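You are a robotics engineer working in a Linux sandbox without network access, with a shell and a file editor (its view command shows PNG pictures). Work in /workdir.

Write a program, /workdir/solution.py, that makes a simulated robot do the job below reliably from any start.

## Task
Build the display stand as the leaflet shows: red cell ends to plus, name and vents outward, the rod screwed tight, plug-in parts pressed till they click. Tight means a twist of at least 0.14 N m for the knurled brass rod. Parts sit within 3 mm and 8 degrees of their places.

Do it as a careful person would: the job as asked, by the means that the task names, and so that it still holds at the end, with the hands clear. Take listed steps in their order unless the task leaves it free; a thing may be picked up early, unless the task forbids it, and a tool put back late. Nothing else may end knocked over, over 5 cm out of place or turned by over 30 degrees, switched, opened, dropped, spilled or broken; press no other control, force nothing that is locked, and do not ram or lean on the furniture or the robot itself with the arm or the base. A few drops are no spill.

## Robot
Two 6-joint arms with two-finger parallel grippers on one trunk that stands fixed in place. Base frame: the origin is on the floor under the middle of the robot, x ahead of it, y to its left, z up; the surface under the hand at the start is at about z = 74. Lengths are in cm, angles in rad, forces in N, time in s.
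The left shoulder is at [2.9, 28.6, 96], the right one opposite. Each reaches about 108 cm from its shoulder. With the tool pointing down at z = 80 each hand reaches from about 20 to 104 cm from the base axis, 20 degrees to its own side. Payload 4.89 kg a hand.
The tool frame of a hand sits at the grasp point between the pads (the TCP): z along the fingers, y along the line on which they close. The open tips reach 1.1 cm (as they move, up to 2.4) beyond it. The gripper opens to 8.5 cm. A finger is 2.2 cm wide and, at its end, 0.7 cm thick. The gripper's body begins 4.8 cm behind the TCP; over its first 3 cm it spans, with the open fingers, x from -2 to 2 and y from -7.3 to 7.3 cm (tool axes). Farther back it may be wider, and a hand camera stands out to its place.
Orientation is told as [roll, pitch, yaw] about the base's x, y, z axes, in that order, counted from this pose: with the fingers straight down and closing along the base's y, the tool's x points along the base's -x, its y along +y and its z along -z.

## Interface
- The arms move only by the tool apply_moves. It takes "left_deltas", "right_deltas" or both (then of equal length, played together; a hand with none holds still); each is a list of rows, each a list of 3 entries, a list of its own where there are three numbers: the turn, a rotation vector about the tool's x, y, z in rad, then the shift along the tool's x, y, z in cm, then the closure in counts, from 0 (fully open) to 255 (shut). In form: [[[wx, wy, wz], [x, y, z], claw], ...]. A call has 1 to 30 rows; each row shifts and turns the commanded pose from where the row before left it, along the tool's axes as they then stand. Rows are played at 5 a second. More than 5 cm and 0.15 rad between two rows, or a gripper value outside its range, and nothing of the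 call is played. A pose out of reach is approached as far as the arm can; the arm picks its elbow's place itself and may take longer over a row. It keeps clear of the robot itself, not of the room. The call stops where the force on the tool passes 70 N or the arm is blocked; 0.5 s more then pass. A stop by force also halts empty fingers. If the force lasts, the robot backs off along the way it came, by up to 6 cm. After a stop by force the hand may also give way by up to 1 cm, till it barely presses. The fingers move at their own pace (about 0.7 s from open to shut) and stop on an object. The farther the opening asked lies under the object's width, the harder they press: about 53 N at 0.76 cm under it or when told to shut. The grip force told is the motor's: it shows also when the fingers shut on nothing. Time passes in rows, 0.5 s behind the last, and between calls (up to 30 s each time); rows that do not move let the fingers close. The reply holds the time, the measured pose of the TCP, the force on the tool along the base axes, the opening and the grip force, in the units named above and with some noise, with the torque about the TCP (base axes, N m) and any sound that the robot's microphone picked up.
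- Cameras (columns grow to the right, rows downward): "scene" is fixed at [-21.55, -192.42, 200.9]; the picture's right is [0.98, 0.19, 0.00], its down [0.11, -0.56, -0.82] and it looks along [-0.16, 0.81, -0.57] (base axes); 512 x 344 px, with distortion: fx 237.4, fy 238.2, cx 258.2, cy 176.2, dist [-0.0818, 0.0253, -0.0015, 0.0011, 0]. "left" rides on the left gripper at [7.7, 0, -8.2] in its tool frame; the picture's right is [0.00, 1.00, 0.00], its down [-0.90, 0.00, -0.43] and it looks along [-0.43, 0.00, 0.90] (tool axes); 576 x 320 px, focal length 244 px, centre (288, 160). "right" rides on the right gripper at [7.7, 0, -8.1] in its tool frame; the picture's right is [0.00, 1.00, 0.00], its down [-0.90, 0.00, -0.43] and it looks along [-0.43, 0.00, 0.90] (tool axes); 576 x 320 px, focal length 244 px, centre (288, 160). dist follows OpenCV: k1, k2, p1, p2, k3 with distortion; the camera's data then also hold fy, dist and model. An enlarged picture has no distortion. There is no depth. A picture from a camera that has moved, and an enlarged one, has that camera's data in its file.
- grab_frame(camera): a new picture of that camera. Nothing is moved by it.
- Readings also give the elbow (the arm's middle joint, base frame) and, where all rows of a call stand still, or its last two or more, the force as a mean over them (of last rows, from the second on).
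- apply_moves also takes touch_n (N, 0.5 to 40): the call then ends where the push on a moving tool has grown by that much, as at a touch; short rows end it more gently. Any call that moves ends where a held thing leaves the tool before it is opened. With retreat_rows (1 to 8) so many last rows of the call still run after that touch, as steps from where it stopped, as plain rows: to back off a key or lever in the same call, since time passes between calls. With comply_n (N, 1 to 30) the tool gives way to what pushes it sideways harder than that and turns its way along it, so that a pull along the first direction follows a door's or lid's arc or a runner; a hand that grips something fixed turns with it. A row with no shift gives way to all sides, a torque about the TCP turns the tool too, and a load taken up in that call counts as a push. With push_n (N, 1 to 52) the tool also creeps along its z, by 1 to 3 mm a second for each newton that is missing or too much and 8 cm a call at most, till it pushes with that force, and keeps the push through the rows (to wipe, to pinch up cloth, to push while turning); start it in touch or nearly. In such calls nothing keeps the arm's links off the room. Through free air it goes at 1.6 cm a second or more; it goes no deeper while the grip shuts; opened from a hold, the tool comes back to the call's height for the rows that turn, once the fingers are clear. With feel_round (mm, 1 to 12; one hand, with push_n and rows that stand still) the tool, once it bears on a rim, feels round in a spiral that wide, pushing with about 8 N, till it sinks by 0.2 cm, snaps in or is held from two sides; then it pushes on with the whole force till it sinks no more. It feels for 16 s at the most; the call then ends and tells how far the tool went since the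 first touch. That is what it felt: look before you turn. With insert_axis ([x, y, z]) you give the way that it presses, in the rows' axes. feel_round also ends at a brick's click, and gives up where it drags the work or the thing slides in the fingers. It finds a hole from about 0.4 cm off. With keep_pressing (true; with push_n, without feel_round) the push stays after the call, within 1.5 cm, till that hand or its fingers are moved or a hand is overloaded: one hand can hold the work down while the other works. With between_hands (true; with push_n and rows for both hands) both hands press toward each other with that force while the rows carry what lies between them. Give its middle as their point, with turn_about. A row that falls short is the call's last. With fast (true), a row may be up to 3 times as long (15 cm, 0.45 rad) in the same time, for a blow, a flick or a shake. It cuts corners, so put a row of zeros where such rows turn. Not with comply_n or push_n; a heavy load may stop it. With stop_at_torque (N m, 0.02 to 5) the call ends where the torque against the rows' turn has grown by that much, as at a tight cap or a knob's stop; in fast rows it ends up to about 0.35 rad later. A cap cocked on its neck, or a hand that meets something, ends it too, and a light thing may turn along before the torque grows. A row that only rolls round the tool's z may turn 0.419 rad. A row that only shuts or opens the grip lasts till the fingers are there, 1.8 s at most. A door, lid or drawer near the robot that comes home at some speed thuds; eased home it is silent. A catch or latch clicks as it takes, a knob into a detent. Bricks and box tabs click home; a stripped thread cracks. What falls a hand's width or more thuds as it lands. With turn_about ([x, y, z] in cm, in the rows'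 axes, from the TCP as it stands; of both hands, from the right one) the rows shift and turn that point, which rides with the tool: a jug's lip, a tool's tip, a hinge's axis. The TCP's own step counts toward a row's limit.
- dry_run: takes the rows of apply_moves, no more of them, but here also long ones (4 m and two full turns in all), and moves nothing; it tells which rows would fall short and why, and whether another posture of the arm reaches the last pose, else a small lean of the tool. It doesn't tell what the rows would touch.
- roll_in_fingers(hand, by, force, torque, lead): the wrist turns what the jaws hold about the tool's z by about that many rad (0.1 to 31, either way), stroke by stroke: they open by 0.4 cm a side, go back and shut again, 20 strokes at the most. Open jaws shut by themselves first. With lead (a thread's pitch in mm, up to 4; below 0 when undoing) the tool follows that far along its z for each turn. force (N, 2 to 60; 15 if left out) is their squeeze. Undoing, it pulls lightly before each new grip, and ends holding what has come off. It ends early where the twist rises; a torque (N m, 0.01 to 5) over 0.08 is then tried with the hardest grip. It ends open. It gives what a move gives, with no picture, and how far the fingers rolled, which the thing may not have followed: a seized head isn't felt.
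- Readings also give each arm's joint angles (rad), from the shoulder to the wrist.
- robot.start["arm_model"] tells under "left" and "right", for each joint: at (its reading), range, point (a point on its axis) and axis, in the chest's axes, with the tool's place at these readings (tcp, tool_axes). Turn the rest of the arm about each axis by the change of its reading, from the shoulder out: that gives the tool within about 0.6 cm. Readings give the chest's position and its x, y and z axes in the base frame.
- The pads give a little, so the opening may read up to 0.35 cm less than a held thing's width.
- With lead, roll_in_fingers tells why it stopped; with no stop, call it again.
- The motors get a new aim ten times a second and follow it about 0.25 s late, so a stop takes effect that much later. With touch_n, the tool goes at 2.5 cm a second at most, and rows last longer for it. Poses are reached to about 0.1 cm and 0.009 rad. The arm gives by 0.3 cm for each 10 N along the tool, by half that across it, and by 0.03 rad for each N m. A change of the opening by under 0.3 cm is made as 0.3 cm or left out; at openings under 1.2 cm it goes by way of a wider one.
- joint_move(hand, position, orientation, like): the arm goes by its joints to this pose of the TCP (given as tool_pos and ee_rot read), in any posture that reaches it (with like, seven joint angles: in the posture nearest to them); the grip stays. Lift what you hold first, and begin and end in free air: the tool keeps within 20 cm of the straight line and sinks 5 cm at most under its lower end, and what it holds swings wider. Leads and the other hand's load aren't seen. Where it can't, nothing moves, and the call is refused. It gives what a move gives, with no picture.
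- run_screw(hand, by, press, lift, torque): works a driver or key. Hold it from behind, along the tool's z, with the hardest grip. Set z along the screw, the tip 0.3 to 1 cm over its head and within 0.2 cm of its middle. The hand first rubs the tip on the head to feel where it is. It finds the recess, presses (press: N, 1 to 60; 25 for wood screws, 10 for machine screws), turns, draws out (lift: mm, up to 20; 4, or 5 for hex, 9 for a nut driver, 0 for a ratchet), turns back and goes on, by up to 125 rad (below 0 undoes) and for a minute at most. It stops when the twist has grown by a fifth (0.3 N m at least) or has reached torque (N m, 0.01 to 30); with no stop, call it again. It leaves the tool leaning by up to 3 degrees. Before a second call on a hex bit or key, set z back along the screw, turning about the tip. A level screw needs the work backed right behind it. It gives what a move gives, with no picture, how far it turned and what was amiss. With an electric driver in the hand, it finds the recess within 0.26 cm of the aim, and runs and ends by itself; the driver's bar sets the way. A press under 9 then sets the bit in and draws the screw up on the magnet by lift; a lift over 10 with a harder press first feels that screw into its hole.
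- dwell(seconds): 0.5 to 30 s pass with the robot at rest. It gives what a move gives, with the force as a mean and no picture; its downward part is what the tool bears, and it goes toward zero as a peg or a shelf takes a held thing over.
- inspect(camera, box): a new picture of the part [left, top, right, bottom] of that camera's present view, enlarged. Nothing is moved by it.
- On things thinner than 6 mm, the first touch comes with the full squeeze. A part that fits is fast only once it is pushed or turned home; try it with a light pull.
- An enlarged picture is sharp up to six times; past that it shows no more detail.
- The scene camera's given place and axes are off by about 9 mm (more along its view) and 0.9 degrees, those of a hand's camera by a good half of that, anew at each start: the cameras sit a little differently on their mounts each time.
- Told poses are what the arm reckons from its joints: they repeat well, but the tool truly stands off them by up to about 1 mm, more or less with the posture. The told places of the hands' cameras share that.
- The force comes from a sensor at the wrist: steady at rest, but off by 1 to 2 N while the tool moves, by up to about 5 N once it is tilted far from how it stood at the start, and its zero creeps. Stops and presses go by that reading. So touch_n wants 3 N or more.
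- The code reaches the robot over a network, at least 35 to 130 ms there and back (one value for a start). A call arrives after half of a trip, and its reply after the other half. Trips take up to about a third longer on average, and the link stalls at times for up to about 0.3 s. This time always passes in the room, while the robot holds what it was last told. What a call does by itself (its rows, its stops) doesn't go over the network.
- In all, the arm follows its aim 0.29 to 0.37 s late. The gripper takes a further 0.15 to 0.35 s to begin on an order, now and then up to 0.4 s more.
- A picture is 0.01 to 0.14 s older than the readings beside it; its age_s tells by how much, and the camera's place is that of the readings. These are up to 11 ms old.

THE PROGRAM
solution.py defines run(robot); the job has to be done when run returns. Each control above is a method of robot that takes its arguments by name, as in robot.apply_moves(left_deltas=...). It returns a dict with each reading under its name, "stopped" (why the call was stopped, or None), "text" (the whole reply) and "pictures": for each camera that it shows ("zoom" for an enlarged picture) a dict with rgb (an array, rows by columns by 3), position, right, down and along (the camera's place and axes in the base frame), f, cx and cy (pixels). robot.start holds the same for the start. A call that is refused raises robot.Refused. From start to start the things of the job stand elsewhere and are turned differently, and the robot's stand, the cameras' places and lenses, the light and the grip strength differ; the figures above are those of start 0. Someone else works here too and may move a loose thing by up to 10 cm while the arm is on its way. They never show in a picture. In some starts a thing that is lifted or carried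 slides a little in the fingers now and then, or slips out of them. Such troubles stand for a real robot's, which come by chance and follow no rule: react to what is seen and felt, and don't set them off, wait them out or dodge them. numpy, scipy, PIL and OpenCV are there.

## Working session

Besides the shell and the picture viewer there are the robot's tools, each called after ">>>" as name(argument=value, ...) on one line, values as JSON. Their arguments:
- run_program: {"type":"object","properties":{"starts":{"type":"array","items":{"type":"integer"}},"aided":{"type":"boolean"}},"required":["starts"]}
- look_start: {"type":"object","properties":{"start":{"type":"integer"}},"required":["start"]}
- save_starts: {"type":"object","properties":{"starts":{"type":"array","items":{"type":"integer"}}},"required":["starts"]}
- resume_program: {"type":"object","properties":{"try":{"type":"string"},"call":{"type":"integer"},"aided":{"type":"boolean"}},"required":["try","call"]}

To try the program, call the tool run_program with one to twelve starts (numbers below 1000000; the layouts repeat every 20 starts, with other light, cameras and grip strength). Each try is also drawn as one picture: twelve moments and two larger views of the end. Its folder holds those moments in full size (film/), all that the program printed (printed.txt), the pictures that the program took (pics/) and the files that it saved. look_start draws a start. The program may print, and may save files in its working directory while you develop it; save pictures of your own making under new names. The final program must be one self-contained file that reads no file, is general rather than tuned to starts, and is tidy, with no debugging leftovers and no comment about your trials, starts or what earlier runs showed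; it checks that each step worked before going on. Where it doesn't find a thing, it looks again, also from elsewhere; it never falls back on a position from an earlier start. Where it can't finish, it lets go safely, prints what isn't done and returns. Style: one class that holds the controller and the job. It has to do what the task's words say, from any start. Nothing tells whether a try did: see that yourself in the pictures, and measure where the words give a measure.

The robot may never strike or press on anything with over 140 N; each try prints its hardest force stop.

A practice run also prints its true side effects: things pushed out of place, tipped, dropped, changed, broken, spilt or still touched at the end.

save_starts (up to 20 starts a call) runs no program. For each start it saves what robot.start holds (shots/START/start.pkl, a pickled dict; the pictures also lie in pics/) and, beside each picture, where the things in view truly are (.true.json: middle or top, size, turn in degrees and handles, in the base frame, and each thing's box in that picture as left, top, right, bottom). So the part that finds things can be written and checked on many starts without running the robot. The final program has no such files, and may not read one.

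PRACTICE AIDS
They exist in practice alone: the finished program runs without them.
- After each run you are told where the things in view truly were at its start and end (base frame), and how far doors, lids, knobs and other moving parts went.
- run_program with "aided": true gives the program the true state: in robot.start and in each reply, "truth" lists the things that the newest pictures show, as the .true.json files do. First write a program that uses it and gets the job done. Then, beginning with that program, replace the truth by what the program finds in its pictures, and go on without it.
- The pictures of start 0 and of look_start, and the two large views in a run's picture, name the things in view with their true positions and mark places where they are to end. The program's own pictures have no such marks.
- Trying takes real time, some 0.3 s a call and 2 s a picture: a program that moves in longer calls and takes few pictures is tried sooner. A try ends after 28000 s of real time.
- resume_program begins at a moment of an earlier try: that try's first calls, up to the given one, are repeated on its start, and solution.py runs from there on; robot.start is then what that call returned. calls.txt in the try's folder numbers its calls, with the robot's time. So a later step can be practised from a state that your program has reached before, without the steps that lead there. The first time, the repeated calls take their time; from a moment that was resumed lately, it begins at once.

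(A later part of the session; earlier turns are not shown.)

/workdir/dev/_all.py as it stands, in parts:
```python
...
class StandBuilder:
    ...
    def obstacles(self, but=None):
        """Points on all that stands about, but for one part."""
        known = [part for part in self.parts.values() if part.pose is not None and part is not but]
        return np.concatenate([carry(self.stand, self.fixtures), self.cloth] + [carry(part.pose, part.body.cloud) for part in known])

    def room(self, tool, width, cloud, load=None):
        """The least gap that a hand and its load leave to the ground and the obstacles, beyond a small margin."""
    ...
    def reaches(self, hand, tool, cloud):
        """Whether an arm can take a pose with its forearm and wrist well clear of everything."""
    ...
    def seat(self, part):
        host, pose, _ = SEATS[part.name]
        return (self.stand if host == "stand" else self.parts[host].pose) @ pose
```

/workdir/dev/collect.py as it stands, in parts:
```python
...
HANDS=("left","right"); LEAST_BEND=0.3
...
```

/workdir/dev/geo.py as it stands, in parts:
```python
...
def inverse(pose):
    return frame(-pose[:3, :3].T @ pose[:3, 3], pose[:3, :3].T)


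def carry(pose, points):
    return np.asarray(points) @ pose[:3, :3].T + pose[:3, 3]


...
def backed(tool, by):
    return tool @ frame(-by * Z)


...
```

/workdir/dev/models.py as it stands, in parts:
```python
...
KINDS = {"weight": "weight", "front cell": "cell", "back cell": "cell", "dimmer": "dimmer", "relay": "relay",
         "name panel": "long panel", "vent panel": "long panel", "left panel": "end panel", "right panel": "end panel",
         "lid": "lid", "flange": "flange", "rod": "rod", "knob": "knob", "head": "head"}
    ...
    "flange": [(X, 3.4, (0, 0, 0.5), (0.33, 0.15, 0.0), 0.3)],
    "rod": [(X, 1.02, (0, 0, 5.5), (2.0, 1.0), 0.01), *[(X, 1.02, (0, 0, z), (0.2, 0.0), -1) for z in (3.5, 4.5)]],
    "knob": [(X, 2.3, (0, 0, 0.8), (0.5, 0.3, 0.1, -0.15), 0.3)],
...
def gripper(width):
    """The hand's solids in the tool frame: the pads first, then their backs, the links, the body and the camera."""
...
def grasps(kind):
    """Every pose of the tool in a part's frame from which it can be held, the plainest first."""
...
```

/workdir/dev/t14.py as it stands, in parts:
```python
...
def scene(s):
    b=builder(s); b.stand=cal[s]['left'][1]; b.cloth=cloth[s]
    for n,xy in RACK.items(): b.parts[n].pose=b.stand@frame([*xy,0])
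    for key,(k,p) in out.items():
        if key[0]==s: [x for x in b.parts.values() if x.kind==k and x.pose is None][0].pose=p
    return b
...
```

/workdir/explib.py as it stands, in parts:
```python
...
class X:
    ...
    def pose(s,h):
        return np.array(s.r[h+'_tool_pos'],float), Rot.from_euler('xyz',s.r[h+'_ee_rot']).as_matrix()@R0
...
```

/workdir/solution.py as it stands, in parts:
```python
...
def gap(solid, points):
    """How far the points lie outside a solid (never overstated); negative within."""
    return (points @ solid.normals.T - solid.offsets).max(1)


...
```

```bash
cd /workdir/dev; cat har.py t14.py t6.py
```

```text
# offline harness: builds the class from the dev sources and feeds it recorded views
import pickle,sys,time,numpy as np,cv2
from PIL import Image
SRC=['geo.py','models.py','ctrl.py','see.py']
import os
for extra in ('plan.py','job.py'):
    if os.path.exists('/workdir/dev/'+extra): SRC.append(extra)
exec(compile(''.join(open('/workdir/dev/'+f).read() for f in SRC),'/workdir/dev/_all.py','exec')); open('/workdir/dev/_all.py','w').write(''.join(open('/workdir/dev/'+f).read() for f in SRC))
np.set_printoptions(precision=3,suppress=True,linewidth=170)
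def datafile(s): return f'/workdir/runs/{"009" if s<8 else "010"}_start{s}/data.pkl'
def load(s): return pickle.load(open(datafile(s),'rb'))
def builder(s):
    st=pickle.load(open(f'/workdir/shots/{s}/start.pkl','rb'))
    return StandBuilder(Record(start=st))
def mk(b,v):
    tag,hand,told,f,c,w,rgb=v
    b.reply={**b.reply,hand+'_width':w}
    def one(rgb,c):
        view=b.view(hand,dict(rgb=rgb,position=told[:3,3],right=told[:3,0],down=told[:3,1],along=told[:3,2],f=f,cx=c[0],cy=c[1])); view.rgb=np.ascontiguousarray(rgb); view.tag=tag; view.cast=b.cast[hand].copy(); return view
    if rgb.shape[1]>600:
        v=b.stitched([one(rgb[r:r+320,q:q+576],c-[q,r]) for r in (0,320) for q in (0,576)]); v.rgb=np.ascontiguousarray(rgb); return [v]
    return [one(rgb,c)]
def draw(view,items,scale=1,colour=(0,255,255)):
    im=cv2.resize(view.rgb,None,fx=scale,fy=scale,interpolation=cv2.INTER_CUBIC)
    for body,pose in items:
        idx=outline(body,pose,view)
        if len(idx)==0: continue
        for u,v in project(view,carry(pose,body.points[idx])):
            cv2.circle(im,(int((u*scale-.5)*16),int((v*scale-.5)*16)),10,colour,-1,cv2.LINE_AA,4)
    return np.ascontiguousarray(im[::-1,::-1])
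def crop(view,body,pose,size=200,items=None,pad=1.25):
    p=project(view,carry(pose,body.corners)); m=(p.min(0)+p.max(0))/2; h=max(np.ptp(p,axis=0).max()/2*pad,10); sc=size/2/h
    M=np.float32([[sc,0,size/2-m[0]*sc+.5*sc-.5],[0,sc,size/2-m[1]*sc+.5*sc-.5]])
    im=cv2.warpAffine(view.rgb,M,(size,size),flags=cv2.INTER_CUBIC)
    for bd,ps in items if items is not None else [(body,pose)]:
        idx=outline(bd,ps,view)
        if len(idx):
            for u,v in (project(view,carry(ps,bd.points[idx]))-m)*sc+size/2-.5: cv2.circle(im,(int(u*16),int(v*16)),8,(0,255,255),-1,cv2.LINE_AA,4)
    return np.ascontiguousarray(im[::-1,::-1])
def label(im,text): cv2.putText(im,text,(2,12),0,.4,(255,255,255),1,cv2.LINE_AA); return im
def sheet(ims,cols=2,out='/workdir/pics/v.png'):
    h=max(i.shape[0] for i in ims);w=max(i.shape[1] for i in ims)
    c=np.zeros(((len(ims)+cols-1)//cols*h,cols*w,3),np.uint8)
    for k,i in enumerate(ims): c[k//cols*h:k//cols*h+i.shape[0],k%cols*w:k%cols*w+i.shape[1]]=i
    Image.fromarray(c).save(out)
KIND={'ballast weight':'weight','green cell':'cell','dimmer board':'dimmer','orange relay':'relay','stand lid':'lid','brass flange':'flange','knurled brass rod':'rod','padded rod head':'head','dimmer knob':'knob','vent panel':'long panel','name panel':'long panel','end panel':'end panel'}
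def samples(solids,spacing):
    top=[];rows=[]
    for si,s in enumerate(solids):
        for a,b,one,other in s.edges:
            A,B=s.corners[a],s.corners[b]; n=max(1,int(np.linalg.norm(B-A)/spacing))
            n1,n2=(s.normals[-1],s.normals[-1]) if s.flat else (s.normals[one],s.normals[other])
            for t in (np.arange(n)+.5)/n:
                top.append((si,a,b,t)); rows.append(np.r_[A+t*(B-A),unit(B-A),n1,n2,s.flat or n1@n2<.9])
    top=np.array(top);rows=np.array(rows);keep=np.ones(len(top),bool)
    for si,o in enumerate(solids):
        if o.flat: continue
        same=np.array([solids[int(k)].colour==o.colour for k in top[:,0]])&(top[:,0]!=si)
        keep&=~(same&(gap(o,rows[:,:3])<.004))
    top=top[keep];rows=rows[keep]
    off=np.cumsum([0]+[len(s.corners) for s in solids])
    ia=(off[top[:,0].astype(int)]+top[:,1]).astype(int);ib=(off[top[:,0].astype(int)]+top[:,2]).astype(int);t=top[:,3:4]
    def pts(sol):
        c=np.concatenate([s.corners for s in sol]);return c[ia]*(1-t)+c[ib]*t
    return Record(solids=solids,points=rows[:,:3],tangents=rows[:,3:6],normals=(rows[:,6:9],rows[:,9:12]),sharp=rows[:,12]>0,corners=np.concatenate([s.corners for s in solids])),pts
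def jointfit(build,par,cases,reaches=(.2,.15,.1,.07,.05,.05),spacing=.08,sig=(.2,.2,.2,.1,.1,.1),b=None):
    """cases: list of [pose, views]; shared dimensions"""
    names=list(par); n=len(names); x=np.array([par[k] for k in names],float); x0=x.copy(); mkb=lambda x:build(Record(**dict(zip(names,x))))
    for reach in reaches:
        body,pts=samples(mkb(x),spacing); p0=pts(mkb(x)); dp=np.array([(pts(mkb(x+np.eye(n)[i]*1e-4))-p0)/1e-4 for i in range(n)])
        J=[];r=[];w=[];wd=[]
        for ci,(pose,views) in enumerate(cases):
            for v in views:
                idx=outline(body,pose,v,b.screens(v) if b else ())
                if len(idx)<5: continue
                P=carry(pose,p0[idx]); L=carry(inverse(v.pose),P); span=max(2,round(reach*v.focal/np.median(L[:,2])))
                f,nr,we=seek_edges(v,P,body.tangents[idx]@pose[:3,:3].T,span)
                push=(np.c_[nr,-(nr*L[:,:2]).sum(1)/L[:,2]]*v.focal/L[:,2:])@v.pose[:3,:3].T
                j=np.zeros((len(idx),n+6*len(cases))); j[:,:n]=np.einsum('kij,ij->ik',dp[:,idx],push@pose[:3,:3]); j[:,n+6*ci:n+6*ci+6]=np.c_[push,np.cross(P-pose[:3,3],push)]
                J.append(j);r.append(((project(v,P)-f)*nr).sum(1));w.append(we);wd.append(np.full(len(idx),.3+span/5))
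        J,r,w,wd=map(np.concatenate,(J,r,w,wd)); K=np.diag(np.r_[np.full(n,.2),np.tile(sig,len(cases))]**-2.); d=np.zeros(J.shape[1])
        for _ in range(8):
            t=w/(1+((r+J@d)/wd)**2)**1.5/wd**2/6; H=J.T@(J*t[:,None])+K
            d=-np.linalg.solve(H,J.T@(t*r)+K@np.r_[x-x0,np.zeros(len(d)-n)])
        x=x+d[:n]
        for ci,c in enumerate(cases):
            e=d[n+6*ci:n+6*ci+6]; c[0]=frame(c[0][:3,3]+e[:3],cv2.Rodrigues(e[3:])[0]@c[0][:3,:3])
    sd=np.sqrt(np.diag(np.linalg.inv(H)))
    print('res',np.median(np.abs(r+J@d)).round(2),', '.join(f'{k}={x[i]:.3f}({sd[i]*1000:.0f})' for i,k in enumerate(names)))
    return samples(mkb(x),spacing)[0]
def closeups(kind,starts=range(20)):
    cal=pickle.load(open('cal.pkl','rb')); out,_=pickle.load(open('poses.pkl','rb')); cases=[]
    for s in starts:
        if s==10: continue
        d=load(s); b=builder(s); groups={}
        for h in HANDS: b.lens[h]=cal[s][h][0]
        for v in d['views']:
            if v[0]=='whole' or (isinstance(v[0],tuple) and KIND[v[0][0]]==kind):
                vs=mk(b,v)
                if v[0]!='whole': groups.setdefault(v[0],[]).extend(vs)
        for key,views in groups.items():
            for v in views: v.s=s; v.stand=cal[s][v.hand][1]
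            cases.append([out[(s,)+key][1] if (s,)+key in out else frame(key[1]),views])
    return cases
from har import *
cal=pickle.load(open('cal.pkl','rb')); out,_=pickle.load(open('poses.pkl','rb')); cloth=pickle.load(open('cloth.pkl','rb'))
def scene(s):
    b=builder(s); b.stand=cal[s]['left'][1]; b.cloth=cloth[s]
    for n,xy in RACK.items(): b.parts[n].pose=b.stand@frame([*xy,0])
    for key,(k,p) in out.items():
        if key[0]==s: [x for x in b.parts.values() if x.kind==k and x.pose is None][0].pose=p
    return b
if __name__=='__main__':
  for s in map(int,sys.argv[1:]):
    b=scene(s); log=[]
    for part in b.parts.values():
        t=time.time(); txt=''
        for k in range(4):
            st=b.plan(part)
            if not st: txt+=' NONE'; break
            tl=lambda T:round(np.degrees(np.arccos(-T[2,2]))); yw=lambda T:round(np.degrees(np.arctan2(-T[0,1],T[1,1])))
            txt+=f" {st.hand[0]}{tl(st.take)}>{tl(st.give)}"+(f"c{st.cost:.1f}" if st.cost>1 and st.seating else '')
            part.pose=st.give@inverse(st.take)@part.pose
            if st.seating: break
        part.pose=b.seat(part)
        if txt not in (' l0>0',' r0>0'): log.append(f"{part.name}:{txt}"+(f" {time.time()-t:.0f}s" if time.time()-t>4 else ''))
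    print(s,' | '.join(log),flush=True)
from har import *
res={}
for s in range(20):
    d=load(s); b=builder(s); res[s]={}; o=[]
    for h in HANDS:
        t=time.time()
        sv=[x for v in d['views'] if v[0]=='survey' and v[1]==h for x in mk(b,v)]
        cal=[x for v in d['views'] if v[0]=='cal' and v[1]==h for x in mk(b,v)]
        P,sh=b.calibrate(h,cal,frame(d['F']+[.5,-.5,.2],[0,0,.0]))
        for v in sv: b.correct(v,b.lens[h])
        P,sh=b.fit(b.shapes['stand'],P,cal+sv,[.5,.5,.5,1e-4,1e-4,.02],(.4,.3,.2,.12,.08,.05,.05),lens=b.lens[h])
        res[s][h]=(b.lens[h].copy(),P)
        o.append(f"{(P[:3,3]-d['F']).round(2)} {rotvec(P)[2]:.4f} {sh:.2f} {b.lens[h][6]:.4f}")
    print(s,' | '.join(o))
pickle.dump(res,open('cal.pkl','wb'))
```

View /workdir/start0/pics/000_scene.png

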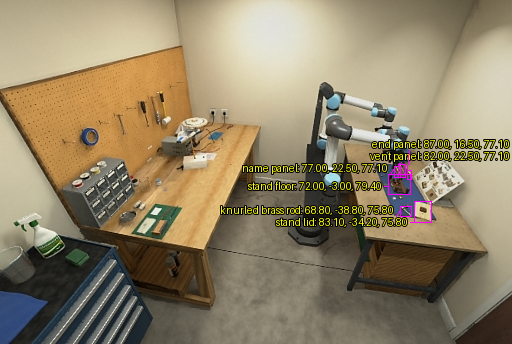

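```bash
cd /workdir/dev && cat t13.py collect.py; ls ../runs ../pics; ls ../runs/009_start1; cat ../runs/009_start1/calls.txt | head -20
```

```text
from har import *
cal=pickle.load(open('cal.pkl','rb')); out,_=pickle.load(open('poses.pkl','rb')); world={}; ims=[]
for s in map(int,sys.argv[1:]) if len(sys.argv)>1 else range(20):
    d=load(s); b=builder(s); t0=time.time(); log=[]
    views=[x for v in d['views'] if v[0]=='survey' for x in mk(b,v)]
    P=b.spot_stand(views[::2]); (f"stand {(P[:3,3]-d['F'])[:2].round(1)} {rotvec(P)[2]:.2f} {b.match(b.shapes['stand'],P,views):.2f}")
    for h in HANDS: b.lens[h]=cal[s][h][0]
    views=[x for v in d['views'] if v[0]=='survey' for x in mk(b,v)]
    b.stand=cal[s]['left'][1]
    for v in views:
        b.blank(v,b.shapes['stand'].solids+[LEAFLET,LABEL],b.stand)
        for n,xy in RACK.items(): b.blank(v,b.shapes[KINDS[n]].solids,b.stand@frame([*xy,0]))
    cloth=b.spot_cloth(views); world[s]=cloth
    for k in SIGNS:
        if 'panel' in k: continue
        body=b.shapes[k]
        for n in range(2 if k=='cell' else 1):
            f=[(x.rating,x.pose) for x in b.spot(k,views)]
            true=[carry(p,body.middle) for key,(kk,p) in out.items() if key[0]==s and kk==k]
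            err=lambda p:min(np.linalg.norm(carry(p,body.middle)-t) for t in true)
            if not f: log.append(k+' none'); continue
            wrong=[m for m,p in f if err(p)>3]
            e=err(f[0][1]); 
            if e>.8 or f[0][0]<.7 or (wrong and wrong[0]>f[0][0]-.15): log.append(f"{k} {f[0][0]:.2f} e{e:.1f} w{wrong[0] if wrong else -1:.2f}")
            if e>1.2:
                v=max(views,key=lambda v:evidence(body,f[0][1][None],v)[1][0]); ims.append(label(crop(v,body,f[0][1],200,pad=1.8),f'{s} {k} {f[0][0]:.2f}'))
            for v in views: b.blank(v,body.solids,f[0][1])
    c=carry(inverse(b.stand),cloth) if len(cloth) else np.zeros((1,3))
    print(s,f'{time.time()-t0:.0f}s',' | '.join(log))
pickle.dump(world,open('cloth.pkl','wb'))
if ims: sheet(ims,8)

    def shoot(self, hand, point, azimuth, slant, distance, yaw=0., pitch=0.):
        eye = point + distance * np.array([np.sin(slant) * np.cos(azimuth), np.sin(slant) * np.sin(azimuth), np.cos(slant)])
        turn = turned(Z, yaw) @ turned(Y, pitch) @ DOWN
        tool = frame(eye - turn @ self.mount[hand][:3, 3], turn)
        if not self.posture(hand, tool): return False
        self.move(hand, tool)
        return True

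HANDS=("left","right"); LEAST_BEND=0.3
import pickle,time
def run(robot):
    b=StandBuilder(robot); out={'start':{h:robot.start['pictures'][h] for h in HANDS},'mount':b.mount,'views':[]}
    truth={}
    def note(r):
        for t in r['truth']['things'] if isinstance(r['truth'],dict) else r['truth']:
            truth[(t['name'],tuple(t['centre']))]=t
        return r
    note(robot.start)
    def keep(tag,v):
        out['views'].append((tag,v.hand,v.told,v.told_focal,v.centre,v.width,b.lastrgb))
    ov=b.view
    def view(hand,shot): b.lastrgb=shot['rgb']; return ov(hand,shot)
    b.view=view
    F=np.array([t for t in truth.values() if t['name']=='stand floor'][0]['centre'])*[1,1,0]+[0,0,74.9]
    out['F']=F
    stand=stand_shape()
    park={h:frame([42,s*48,108],DOWN) for h,s in zip(HANDS,(1,-1))}
    b.move('right',park['right'])
    for h,s in zip(HANDS,(1,-1)):
        for P,pitch in ((np.array([58,s*20,74.9]),0.44),(F+[-9,s*27,0],0.0)):
            if not any(b.shoot(h,P-back*X,0,0,45,0,pitch) for back in (0,3,6,9)): print('no survey')
            keep('survey',b.panorama(h)); keep('whole',b.view(h,note(robot.grab_frame(camera=h))['pictures'][h]))
        b.move(h,park[h])
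    for h,s in zip(HANDS,(1,-1)):
        for yaw,pitch,slant in [(0,0.3,0.1),(-s*1.3,-0.1,0.5),(0,-0.35,0.75),(s*1.3,0,0.45)]:
            if any(b.shoot(h,F+[0,0,2],yaw+np.pi,slant+k,27,yaw,pitch-k) for k in (0,.1,.2,.3)): keep('cal',b.close_up(h,stand.corners+F))
            else: print('no cal',h,yaw,pitch)
        for t in list(truth.values()):
            P=np.array(t['centre'])
            if t['name'] in('stand floor','blue project board','blue t-shirt','stand leaflet') or t['name'] in ('name panel',): continue
            if (P[1]>F[1])!=(s>0): continue
            r=max(t['size'])/2+.5
            for az in (np.pi-1.0,np.pi+1.0):
                if any(b.shoot(h,P,np.pi+(az-np.pi)*(1-k),0.45+k/2,25+r*.5,0,-k) for k in (0,.2,.4)): keep((t['name'],tuple(P)),b.close_up(h,P+r*np.array([X,-X,Y,-Y]),6))
                else: print('no look',t['name'])
        b.move(h,park[h])
    out['truth']=list(truth.values())
    print(len(truth),'things')
    pickle.dump(out,open('data.pkl','wb'))
../pics:
v.png
v2.png
v3.png

../runs:
002_start1
003_start0
004_start0
005_start0
006_start0
007_start0
008_start14
008_start2
008_start6
009_start0
009_start1
009_start2
009_start3
009_start4
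009_start5
009_start6
009_start7
009_start8
009_start9
010_start10
010_start11
010_start12
010_start13
010_start14
010_start15
010_start16
010_start17
010_start18
010_start19
010_start8
010_start9
calls.txt
data.pkl
film
film.png
pics
printed.txt
solution.py
1 2.8 s apply_moves
2 4.7 s apply_moves
3 4.8 s inspect
4 4.8 s inspect
5 4.9 s inspect
6 5.0 s inspect
7 5.1 s grab_frame
8 7.2 s apply_moves
9 7.3 s inspect
10 7.4 s inspect
11 7.5 s inspect
12 7.6 s inspect
13 7.7 s grab_frame
14 11.2 s apply_moves
15 14.3 s apply_moves
16 14.4 s inspect
17 14.5 s inspect
18 14.5 s inspect
19 14.6 s inspect
20 14.7 s grab_frame
```

```bash
cd /workdir/dev && export OMP_NUM_THREADS=1 OPENBLAS_NUM_THREADS=1 && sed -i 's/np.arccos(-T\[2,2\])/np.arccos(np.clip(-T[2,2],-1,1))/' t14.py && cat > t15.py <<'E'
from t14 import *
b=scene(0)
for n in list(KINDS)[:11]: b.parts[n].pose=b.seat(b.parts[n])
part=b.parts['rod']; cloud=b.obstacles(part); seat=b.seat(part)
print(part.pose, b.stand)
for g in grasps('rod'):
    if g.seats:
        tool=seat@g.pose
        whole=np.r_[cloud,carry(seat,part.body.cloud)]
        print(g.pose[:3,3],[round(b.room(tool,g.width+.8,c),2) for c in (cloud,whole)],[round(b.room(backed(tool,by),g.width+.8,whole),2) for by in (1.5,3,4.5)],[b.reaches(h,tool,cloud) for h in HANDS])
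E
python3 t15.py; cat vw.py; cat ../runs/009_start1/printed.txt | head -40
```

```text
[[  0.174  -0.845   0.506  66.287]
 [ -0.008  -0.515  -0.857 -34.58 ]
 [  0.985   0.145  -0.097  76.355]
 [  0.      0.      0.      1.   ]] [[ 1.     0.001 -0.001 72.025]
 [-0.001  1.    -0.003 -2.975]
 [ 0.001  0.003  1.    74.942]
 [ 0.     0.     0.     1.   ]]
[0.    0.    5.949] [1.5, np.float64(-0.14)] [np.float64(0.01), np.float64(0.31), np.float64(0.31)] [np.True_, np.True_]
[0.    0.    6.949] [1.5, np.float64(-0.04)] [np.float64(0.26), np.float64(0.31), np.float64(0.31)] [np.True_, np.True_]
import sys,pickle,numpy as np
from off import *
d=pickle.load(open(sys.argv[1],'rb'))
tags=sys.argv[2]
ims=[v[6][::-1,::-1] for v in d['views'] if (v[0]==tags or (tags=='parts' and isinstance(v[0],tuple)))]
print([v[0] for v in d['views']])
sc=float(sys.argv[4]) if len(sys.argv)>4 else 1
sheet([cv2.resize(np.ascontiguousarray(i),None,fx=sc,fy=sc,interpolation=cv2.INTER_AREA) for i in ims],int(sys.argv[3]))
18 things
```

```bash
cd /workdir && ls runs/004_start0 runs/004_start0/pics | head -80; python3 - <<'E'
import json,glob
for f in sorted(glob.glob('/workdir/shots/0/pics/*.true.json')):
    print(f); print(open(f).read()[:3000])
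E
```

```text
runs/004_start0:
calls.txt
cell2_a.png
cell2_b.png
cell_a.png
cell_b.png
dimmer_a.png
dimmer_b.png
film
film.png
flange_a.png
flange_b.png
floor_obl.png
floor_obl_a.png
floor_obl_b.png
floor_side.png
floor_side_a.png
floor_side_b.png
floor_top.png
floor_top_a.png
floor_top_b.png
head_a.png
head_b.png
knob_a.png
knob_b.png
leaf1.png
leaf10.png
leaf11.png
leaf2.png
leaf3.png
leaf4.png
leaf5.png
leaf6.png
leaf7.png
leaf8.png
leaf9.png
lid_a.png
lid_b.png
panels_a.png
panels_b.png
pics
printed.txt
relay_a.png
relay_b.png
rod_a.png
rod_b.png
shots.pkl
solution.py
weight_a.png
weight_b.png

runs/004_start0/pics:
000_left.json
000_left.png
000_right.json
000_right.png
000_scene.json
000_scene.png
003_zoom.json
003_zoom.png
004_zoom.json
004_zoom.png
005_zoom.json
005_zoom.png
006_zoom.json
006_zoom.png
008_zoom.json
008_zoom.png
009_zoom.json
009_zoom.png
010_zoom.json
010_zoom.png
011_zoom.json
011_zoom.png
012_zoom.json
012_zoom.png
013_zoom.json
013_zoom.png
014_zoom.json
014_zoom.png
/workdir/shots/0/pics/000_left.true.json
{"time_s": 0.0, "things": [{"name": "ballast weight", "centre": [60.6, -4.8, 75.7], "size": [4.0, 4.0, 1.6], "yaw": -97.0, "tilt": 0, "foot_top_z": [74.9, 76.5], "box": [151, 126, 177, 149]}, {"name": "name panel", "centre": [77.0, 22.5, 77.1], "size": [18.2, 0.6, 4.4], "yaw": -90.0, "tilt": 0, "foot_top_z": [74.9, 79.3], "box": [268, 209, 363, 225]}, {"name": "vent panel", "centre": [82.0, 22.5, 77.1], "size": [18.2, 0.6, 4.4], "yaw": -90.0, "tilt": 0, "foot_top_z": [74.9, 79.3], "box": [269, 228, 360, 245]}, {"name": "end panel", "centre": [87.0, 28.0, 77.1], "size": [8.7, 0.6, 4.4], "yaw": -90.0, "tilt": 0, "foot_top_z": [74.9, 79.3], "box": [317, 245, 360, 262]}, {"name": "end panel", "centre": [87.0, 16.5, 77.1], "size": [8.7, 0.6, 4.4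], "yaw": -90.0, "tilt": 0, "foot_top_z": [74.9, 79.3], "box": [264, 245, 306, 263]}, {"name": "stand lid", "centre": [83.1, -34.2, 75.8], "size": [21.0, 11.4, 1.8], "yaw": -110.0, "tilt": 0, "foot_top_z": [74.9, 76.7], "box": [0, 200, 105, 264]}, {"name": "brass flange", "centre": [70.0, -20.0, 75.4], "size": [3.4, 3.4, 1.1], "yaw": -90.0, "tilt": 0, "foot_top_z": [74.9, 76.0], "box": [87, 174, 108, 191]}, {"name": "green cell", "centre": [62.2, 11.8, 75.6], "size": [5.0, 1.4, 1.4], "yaw": 53.0, "tilt": 11, "foot_top_z": [74.8, 76.4], "box": [245, 135, 271, 156]}, {"name": "green cell", "centre": [66.9, 21.0, 75.6], "size": [5.0, 1.4, 1.4], "yaw": -90.0, "tilt": 5, "foot_top_z": [74.8, 76.4], "box": [295, 165, 322, 173]}, {"name": "dimmer board", "centre": [56.2, 22.3, 75.5], "size": [5.6, 4.0, 5.4], "yaw": -68.0, "tilt": 118, "foot_top_z": [72.4, 78.5], "box": [307, 94, 339, 134]}, {"name": "orange relay", "centre": [89.9, 34.7, 75.7], "size": [1.9, 1.5, 1.6], "yaw": -15.0, "tilt": 0, "foot_top_z": [74.9, 76.5], "box": [359, 252, 370, 264]}, {"name": "knurled brass rod", "centre": [68.8, -38.8, 75.8], "size": [2.6, 2.6, 9.8], "yaw": 4.0, "tilt": 96, "foot_top_z": [73.8, 77.8], "box": [0, 162, 18, 179]}, {"name": "padded rod head", "centre": [71.2, -31.8, 75.8], "size": [2.4, 2.4, 1.8], "yaw": -154.0, "tilt": 0, "foot_top_z": [74.9, 76.6], "box": [27, 182, 47, 196]}, {"name": "dimmer knob", "centre": [63.1, -23.5, 75.7], "size": [2.4, 2.4, 1.6], "yaw": 113.0, "tilt": 0, "foot_top_z": [74.9, 76.5], "box": [54, 143, 75, 158]}, {"name": "stand floor", "centre": [72.0, -3.0, 79.4], "size": [21.0, 11.4, 9.0], "yaw": -90.0, "tilt": 0, "foot_top_z": [74.9, 83.9], "box": [108, 164, 242, 231]}]}
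/workdir/shots/0/pics/000_right.true.json
{"time_s": 0.0, "things": [{"name": "ballast weight", "centre": [60.6, -4.8, 75.7], "size": [4.0, 4.0, 1.6], "yaw": -97.0, "tilt": 0, "foot_top_z": [74.9, 76.5], "box": [381, 142, 406, 165]}, {"name": "name panel", "centre": [77.0, 22.5, 77.1], "size": [18.2, 0.6, 4.4], "yaw": -90.0, "tilt": 0, "foot_top_z": [74.9, 79.3], "box": [464, 220, 569, 237]}, {"name": "vent panel", "centre": [82.0, 22.5, 77.1], "size": [18.2, 0.6, 4.4], "yaw": -90.0, "tilt": 0, "foot_top_z": [74.9, 79.3], "box": [458, 238, 558, 256]}, {"name": "end panel", "centre": [87.0, 28.0, 77.1], "size": [8.7, 0.6, 4.4], "yaw": -90.0, "tilt": 0, "foot_top_z": [74.9, 79.3], "box": [495, 255, 550, 272]}, {"name": "end panel", "centre": [87.0, 16.5, 77.1], "size": [8.7, 0.6, 4.4], "yaw": -90.0, "tilt": 0, "foot_top_z": [74.9, 79.3], "box": [446, 255, 498, 273]}, {"name": "stand lid", "centre": [83.1, -34.2, 75.8], "size": [21.0, 11.4, 1.8], "yaw": -110.0, "tilt": 0, "foot_top_z": [74.9, 76.7], "box": [194, 214, 297, 275]}, {"name": "brass flange", "centre": [70.0, -20.0, 75.4], "size": [3.4, 3.4, 1.1], "yaw": -90.0, "tilt": 0, "foot_top_z": [74.9, 76.0], "box": [301, 188, 318, 205]}, {"name": "green cell", "centre": [62.2, 11.8, 75.6], "size": [5.0, 1.4, 1.4], "yaw": 53.0, "tilt": 11, "foot_top_z": [74.8, 76.4], "box": [468, 151, 492, 171]}, {"name": "green cell", "centre": [66.9, 21.0, 75.6], "size": [5.0, 1.4, 1.4], "yaw": -90.0, "tilt": 5, "foot_top_z": [74.8, 76.4], "box": [504, 179, 536, 186]}, {"name": "dimmer board", "centre": [56.2, 22.3, 75.5], "size": [5.6, 4.0, 5.4], "yaw": -68.0, "tilt": 118, "foot_top_z": [72.4, 78.5], "box": [530, 112, 576, 150]}, {"name": "orange relay", "centre": [89.9, 34.7, 75.7], "size": [1.9, 1.5, 1.6], "yaw": -15.0, "tilt": 0, "foot_top_z":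 [74.9, 76.5]}, {"name": "knurled brass rod", "centre": [68.8, -38.8, 75.8], "size": [2.6, 2.6, 9.8], "yaw": 4.0, "tilt": 96, "foot_top_z": [73.8, 77.8], "box": [195, 178, 238, 204]}, {"name": "padded rod head", "centre": [71.2, -31.8, 75.8], "size": [2.4, 2.4, 1.8], "yaw": -154.0, "tilt": 0, "foot_top_z": [74.9, 76.6], "box": [244, 197, 257, 210]}, {"name": "dimmer knob", "centre": [63.1, -23.5, 75.7], "size": [2.4, 2.4, 1.6], "yaw": 113.0, "tilt": 0, "foot_top_z": [74.9, 76.5], "box": [286, 159, 298, 174]}, {"name": "stand floor", "centre": [72.0, -3.0, 79.4], "size": [21.0, 11.4, 9.0], "yaw": -90.0, "tilt": 0, "foot_top_z": [74.9, 83.9], "box": [338, 179, 468, 244]}]}
/workdir/shots/0/pics/000_scene.true.json
{"time_s": 0.0, "things": [{"name": "ballast weight", "centre": [60.6, -4.8, 75.7], "size": [4.0, 4.0, 1.6], "yaw": -97.0, "tilt": 0, "foot_top_z": [74.9, 76.5]}, {"name": "name panel", "centre": [77.0, 22.5, 77.1], "size": [18.2, 0.6, 4.4], "yaw": -90.0, "tilt": 0, "foot_top_z": [74.9, 79.3], "box": [394, 166, 400, 177]}, {"name": "vent panel", "centre": [82.0, 22.5, 77.1], "size": [18.2, 0.6, 4.4], "yaw": -90.0, "tilt": 0, "foot_top_z": [74.9, 79.3], "box": [398, 164, 405, 177]}, {"name": "end panel", "centre": [87.0, 28.0, 77.1], "size": [8.7, 0.6, 4.4], "yaw": -90.0, "tilt": 0, "foot_top_z": [74.9, 79.3]}, {"name": "end panel", "centre": [87.0, 16.5, 77.1], "size": [8.7, 0.6, 4.4], "yaw": -90.0, "tilt": 0, "foot_top_z": [74.9, 79.3], "box": [407, 170, 411, 179]}, {"name": "stand lid", "centre": [83.1, -34.2, 75.8], "size": [21.0, 11.4, 1.8], "yaw": -110.0, "tilt": 0, "foot_top_z": [74.9, 76.7], "box": [414, 201, 431, 222]}, {"name": "brass flange", "centre": [70.0, -20.0, 75.4], "size": [3.4, 3.4, 1.1], "yaw": -90.0, "tilt": 0, "foot_top_z": [74.9, 76.0]}, {"name":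 "green cell", "centre": [62.2, 11.8, 75.6], "size": [5.0, 1.4, 1.4], "yaw": 53.0, "tilt": 11, "foot_top_z": [74.8, 76.4]}, {"name": "green cell", "centre": [66.9, 21.0, 75.6], "size": [5.0, 1.4, 1.4], "yaw": -90.0, "tilt": 5, "foot_top_z": [74.8, 76.4]}, {"name": "dimmer board", "centre": [56.2, 22.3, 75.5], "size": [5.6, 4.0, 5.4], "yaw": -68.0, "tilt": 118, "foot_top_z": [72.4, 78.5]}, {"name": "orange relay", "centre": [89.9, 34.7, 75.7], "size": [1.9, 1.5, 1.6], "yaw": -15.0, "tilt": 0, "foot_top_z": [74.9, 76.5]}, {"name": "knurled brass rod", "centre": [68.8, -38.8, 75.8], "size": [2.6, 2.6, 9.8], "yaw": 4.0, "tilt": 96, "foot_top_z": [73.8, 77.8], "box": [400, 206, 411, 216]}, {"name": "padded rod head", "centre": [71.2, -31.8, 75.8], "size": [2.4, 2.4, 1.8], "yaw": -154.0, "tilt": 0, "foot_top_z": [74.9, 76.6]}, {"name": "dimmer knob", "centre": [63.1, -23.5, 75.7], "size": [2.4, 2.4, 1.6], "yaw": 113.0, "tilt": 0, "foot_top_z": [74.9, 76.5]}, {"name": "stand floor", "centre": [72.0, -3.0, 79.4], "size": [21.0, 11.4, 9.0], "yaw": -90.0, "tilt": 0, "foot_top_z": [74.9, 83.9], "box": [388, 174, 410, 194]}]}
```

```bash
cd /workdir/dev && export OMP_NUM_THREADS=1 OPENBLAS_NUM_THREADS=1 && python3 - <<'E'
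import re
s=open('models.py').read()
s=s.replace('"rod": [(X, 1.02, (0, 0, 5.5), (2.0, 1.0), 0.01)','"rod": [(X, 1.02, (0, 0, 7.4), (2.0, 1.5), 0.01)')
open('models.py','w').write(s)
E
cat > t15.py <<'E'
from t14 import *
b=scene(0)
for n in list(KINDS)[:5]: b.parts[n].pose=b.seat(b.parts[n])
part=b.parts['name panel']; cloud=b.obstacles(part); seat=b.seat(part)
for g in grasps('long panel')[:6]:
    if g.seats:
      for pose in (part.pose,seat):
        tool=pose@g.pose
        whole=np.r_[cloud,carry(pose,part.body.cloud)]
        print(g.pose[:3,3],g.pose[:3,2],round(g.cost,2),[float(round(b.room(tool,g.width+.8,c),2)) for c in (cloud,whole)],[float(round(b.room(backed(tool,by),g.width+.8,whole),2)) for by in (1.5,3,4.5)],[bool(b.reaches(h,tool,cloud)) for h in HANDS])
        loc=carry(inverse(tool),cloud)
        print('   ',[float(gap(s,loc).min().round(2)) for s in gripper(1.4)])
E
python3 t15.py
```

```text
[0.    0.    4.842] [ 0.  0. -1.] 0.0 [1.36, 0.32] [0.32, 0.91, 1.5] [True, False]
    [1.44, 1.44, 2.04, 2.04, 5.19, 2.84, 5.14, 10.04, 8.54, 8.54, 10.74]
[0.    0.    4.842] [ 0.  0. -1.] 0.0 [-0.33, -0.33] [0.32, 0.91, 1.5] [True, True]
    [2.39, 1.43, 2.55, 1.38, 4.34, 0.12, 1.54, 6.41, 4.91, 6.02, 7.11]
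[0.    0.    4.842] [ 0.  0. -1.] 0.0 [1.36, 0.32] [0.32, 0.91, 1.5] [True, False]
    [1.44, 1.44, 2.04, 2.04, 2.84, 5.19, 5.14, 10.04, 8.54, 7.54, 9.74]
[0.    0.    4.842] [ 0.  0. -1.] 0.0 [-0.33, -0.33] [0.32, 0.91, 1.5] [True, True]
    [1.43, 2.39, 1.38, 2.55, 0.12, 4.34, 1.54, 6.41, 4.91, 6.02, 7.11]
[0.    0.126 4.837] [ 0.    -0.087 -0.996] 0.04 [1.32, 0.32] [0.32, 0.74, 1.5] [True, False]
    [1.4, 1.4, 1.83, 1.83, 4.9, 2.52, 4.57, 9.25, 8.09, 7.69, 9.89]
[0.    0.126 4.837] [ 0.    -0.087 -0.996] 0.04 [-0.32, -0.32] [0.32, 0.74, 1.5] [True, True]
    [2.13, 1.43, 2.5, 1.31, 3.85, 0.13, 1.54, 6.41, 4.91, 6.3, 7.11]
[0.    0.126 4.837] [ 0.    -0.087 -0.996] 0.04 [1.32, 0.32] [0.32, 0.74, 1.5] [True, False]
    [1.4, 1.4, 1.83, 1.83, 2.52, 4.9, 4.57, 9.25, 7.7, 8.37, 10.12]
[0.    0.126 4.837] [ 0.    -0.087 -0.996] 0.04 [-0.32, -0.32] [0.32, 0.74, 1.5] [True, True]
    [1.43, 2.13, 1.31, 2.5, 0.13, 3.85, 1.54, 6.41, 4.91, 5.64, 7.11]
[ 0.    -0.126  4.837] [ 0.     0.087 -0.996] 0.04 [1.32, 0.32] [0.32, 0.74, 1.5] [True, False]
    [1.4, 1.4, 1.83, 1.83, 4.9, 2.52, 4.57, 9.25, 7.7, 8.37, 10.12]
[ 0.    -0.126  4.837] [ 0.     0.087 -0.996] 0.04 [-0.32, -0.32] [0.32, 0.74, 1.5] [True, True]
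    [2.13, 1.34, 2.55, 1.31, 4.46, 0.13, 1.54, 6.43, 4.93, 5.64, 7.13]
[ 0.    -0.126  4.837] [ 0.     0.087 -0.996] 0.04 [1.32, 0.32] [0.32, 0.74, 1.5] [True, False]
    [1.4, 1.4, 1.83, 1.83, 2.52, 4.9, 4.57, 9.25, 8.09, 6.12, 8.39]
[ 0.    -0.126  4.837] [ 0.     0.087 -0.996] 0.04 [-0.32, -0.32] [0.32, 0.74, 1.5] [True, True]
    [1.34, 2.13, 1.31, 2.55, 0.13, 4.46, 1.54, 6.43, 4.93, 6.3, 7.13]
```

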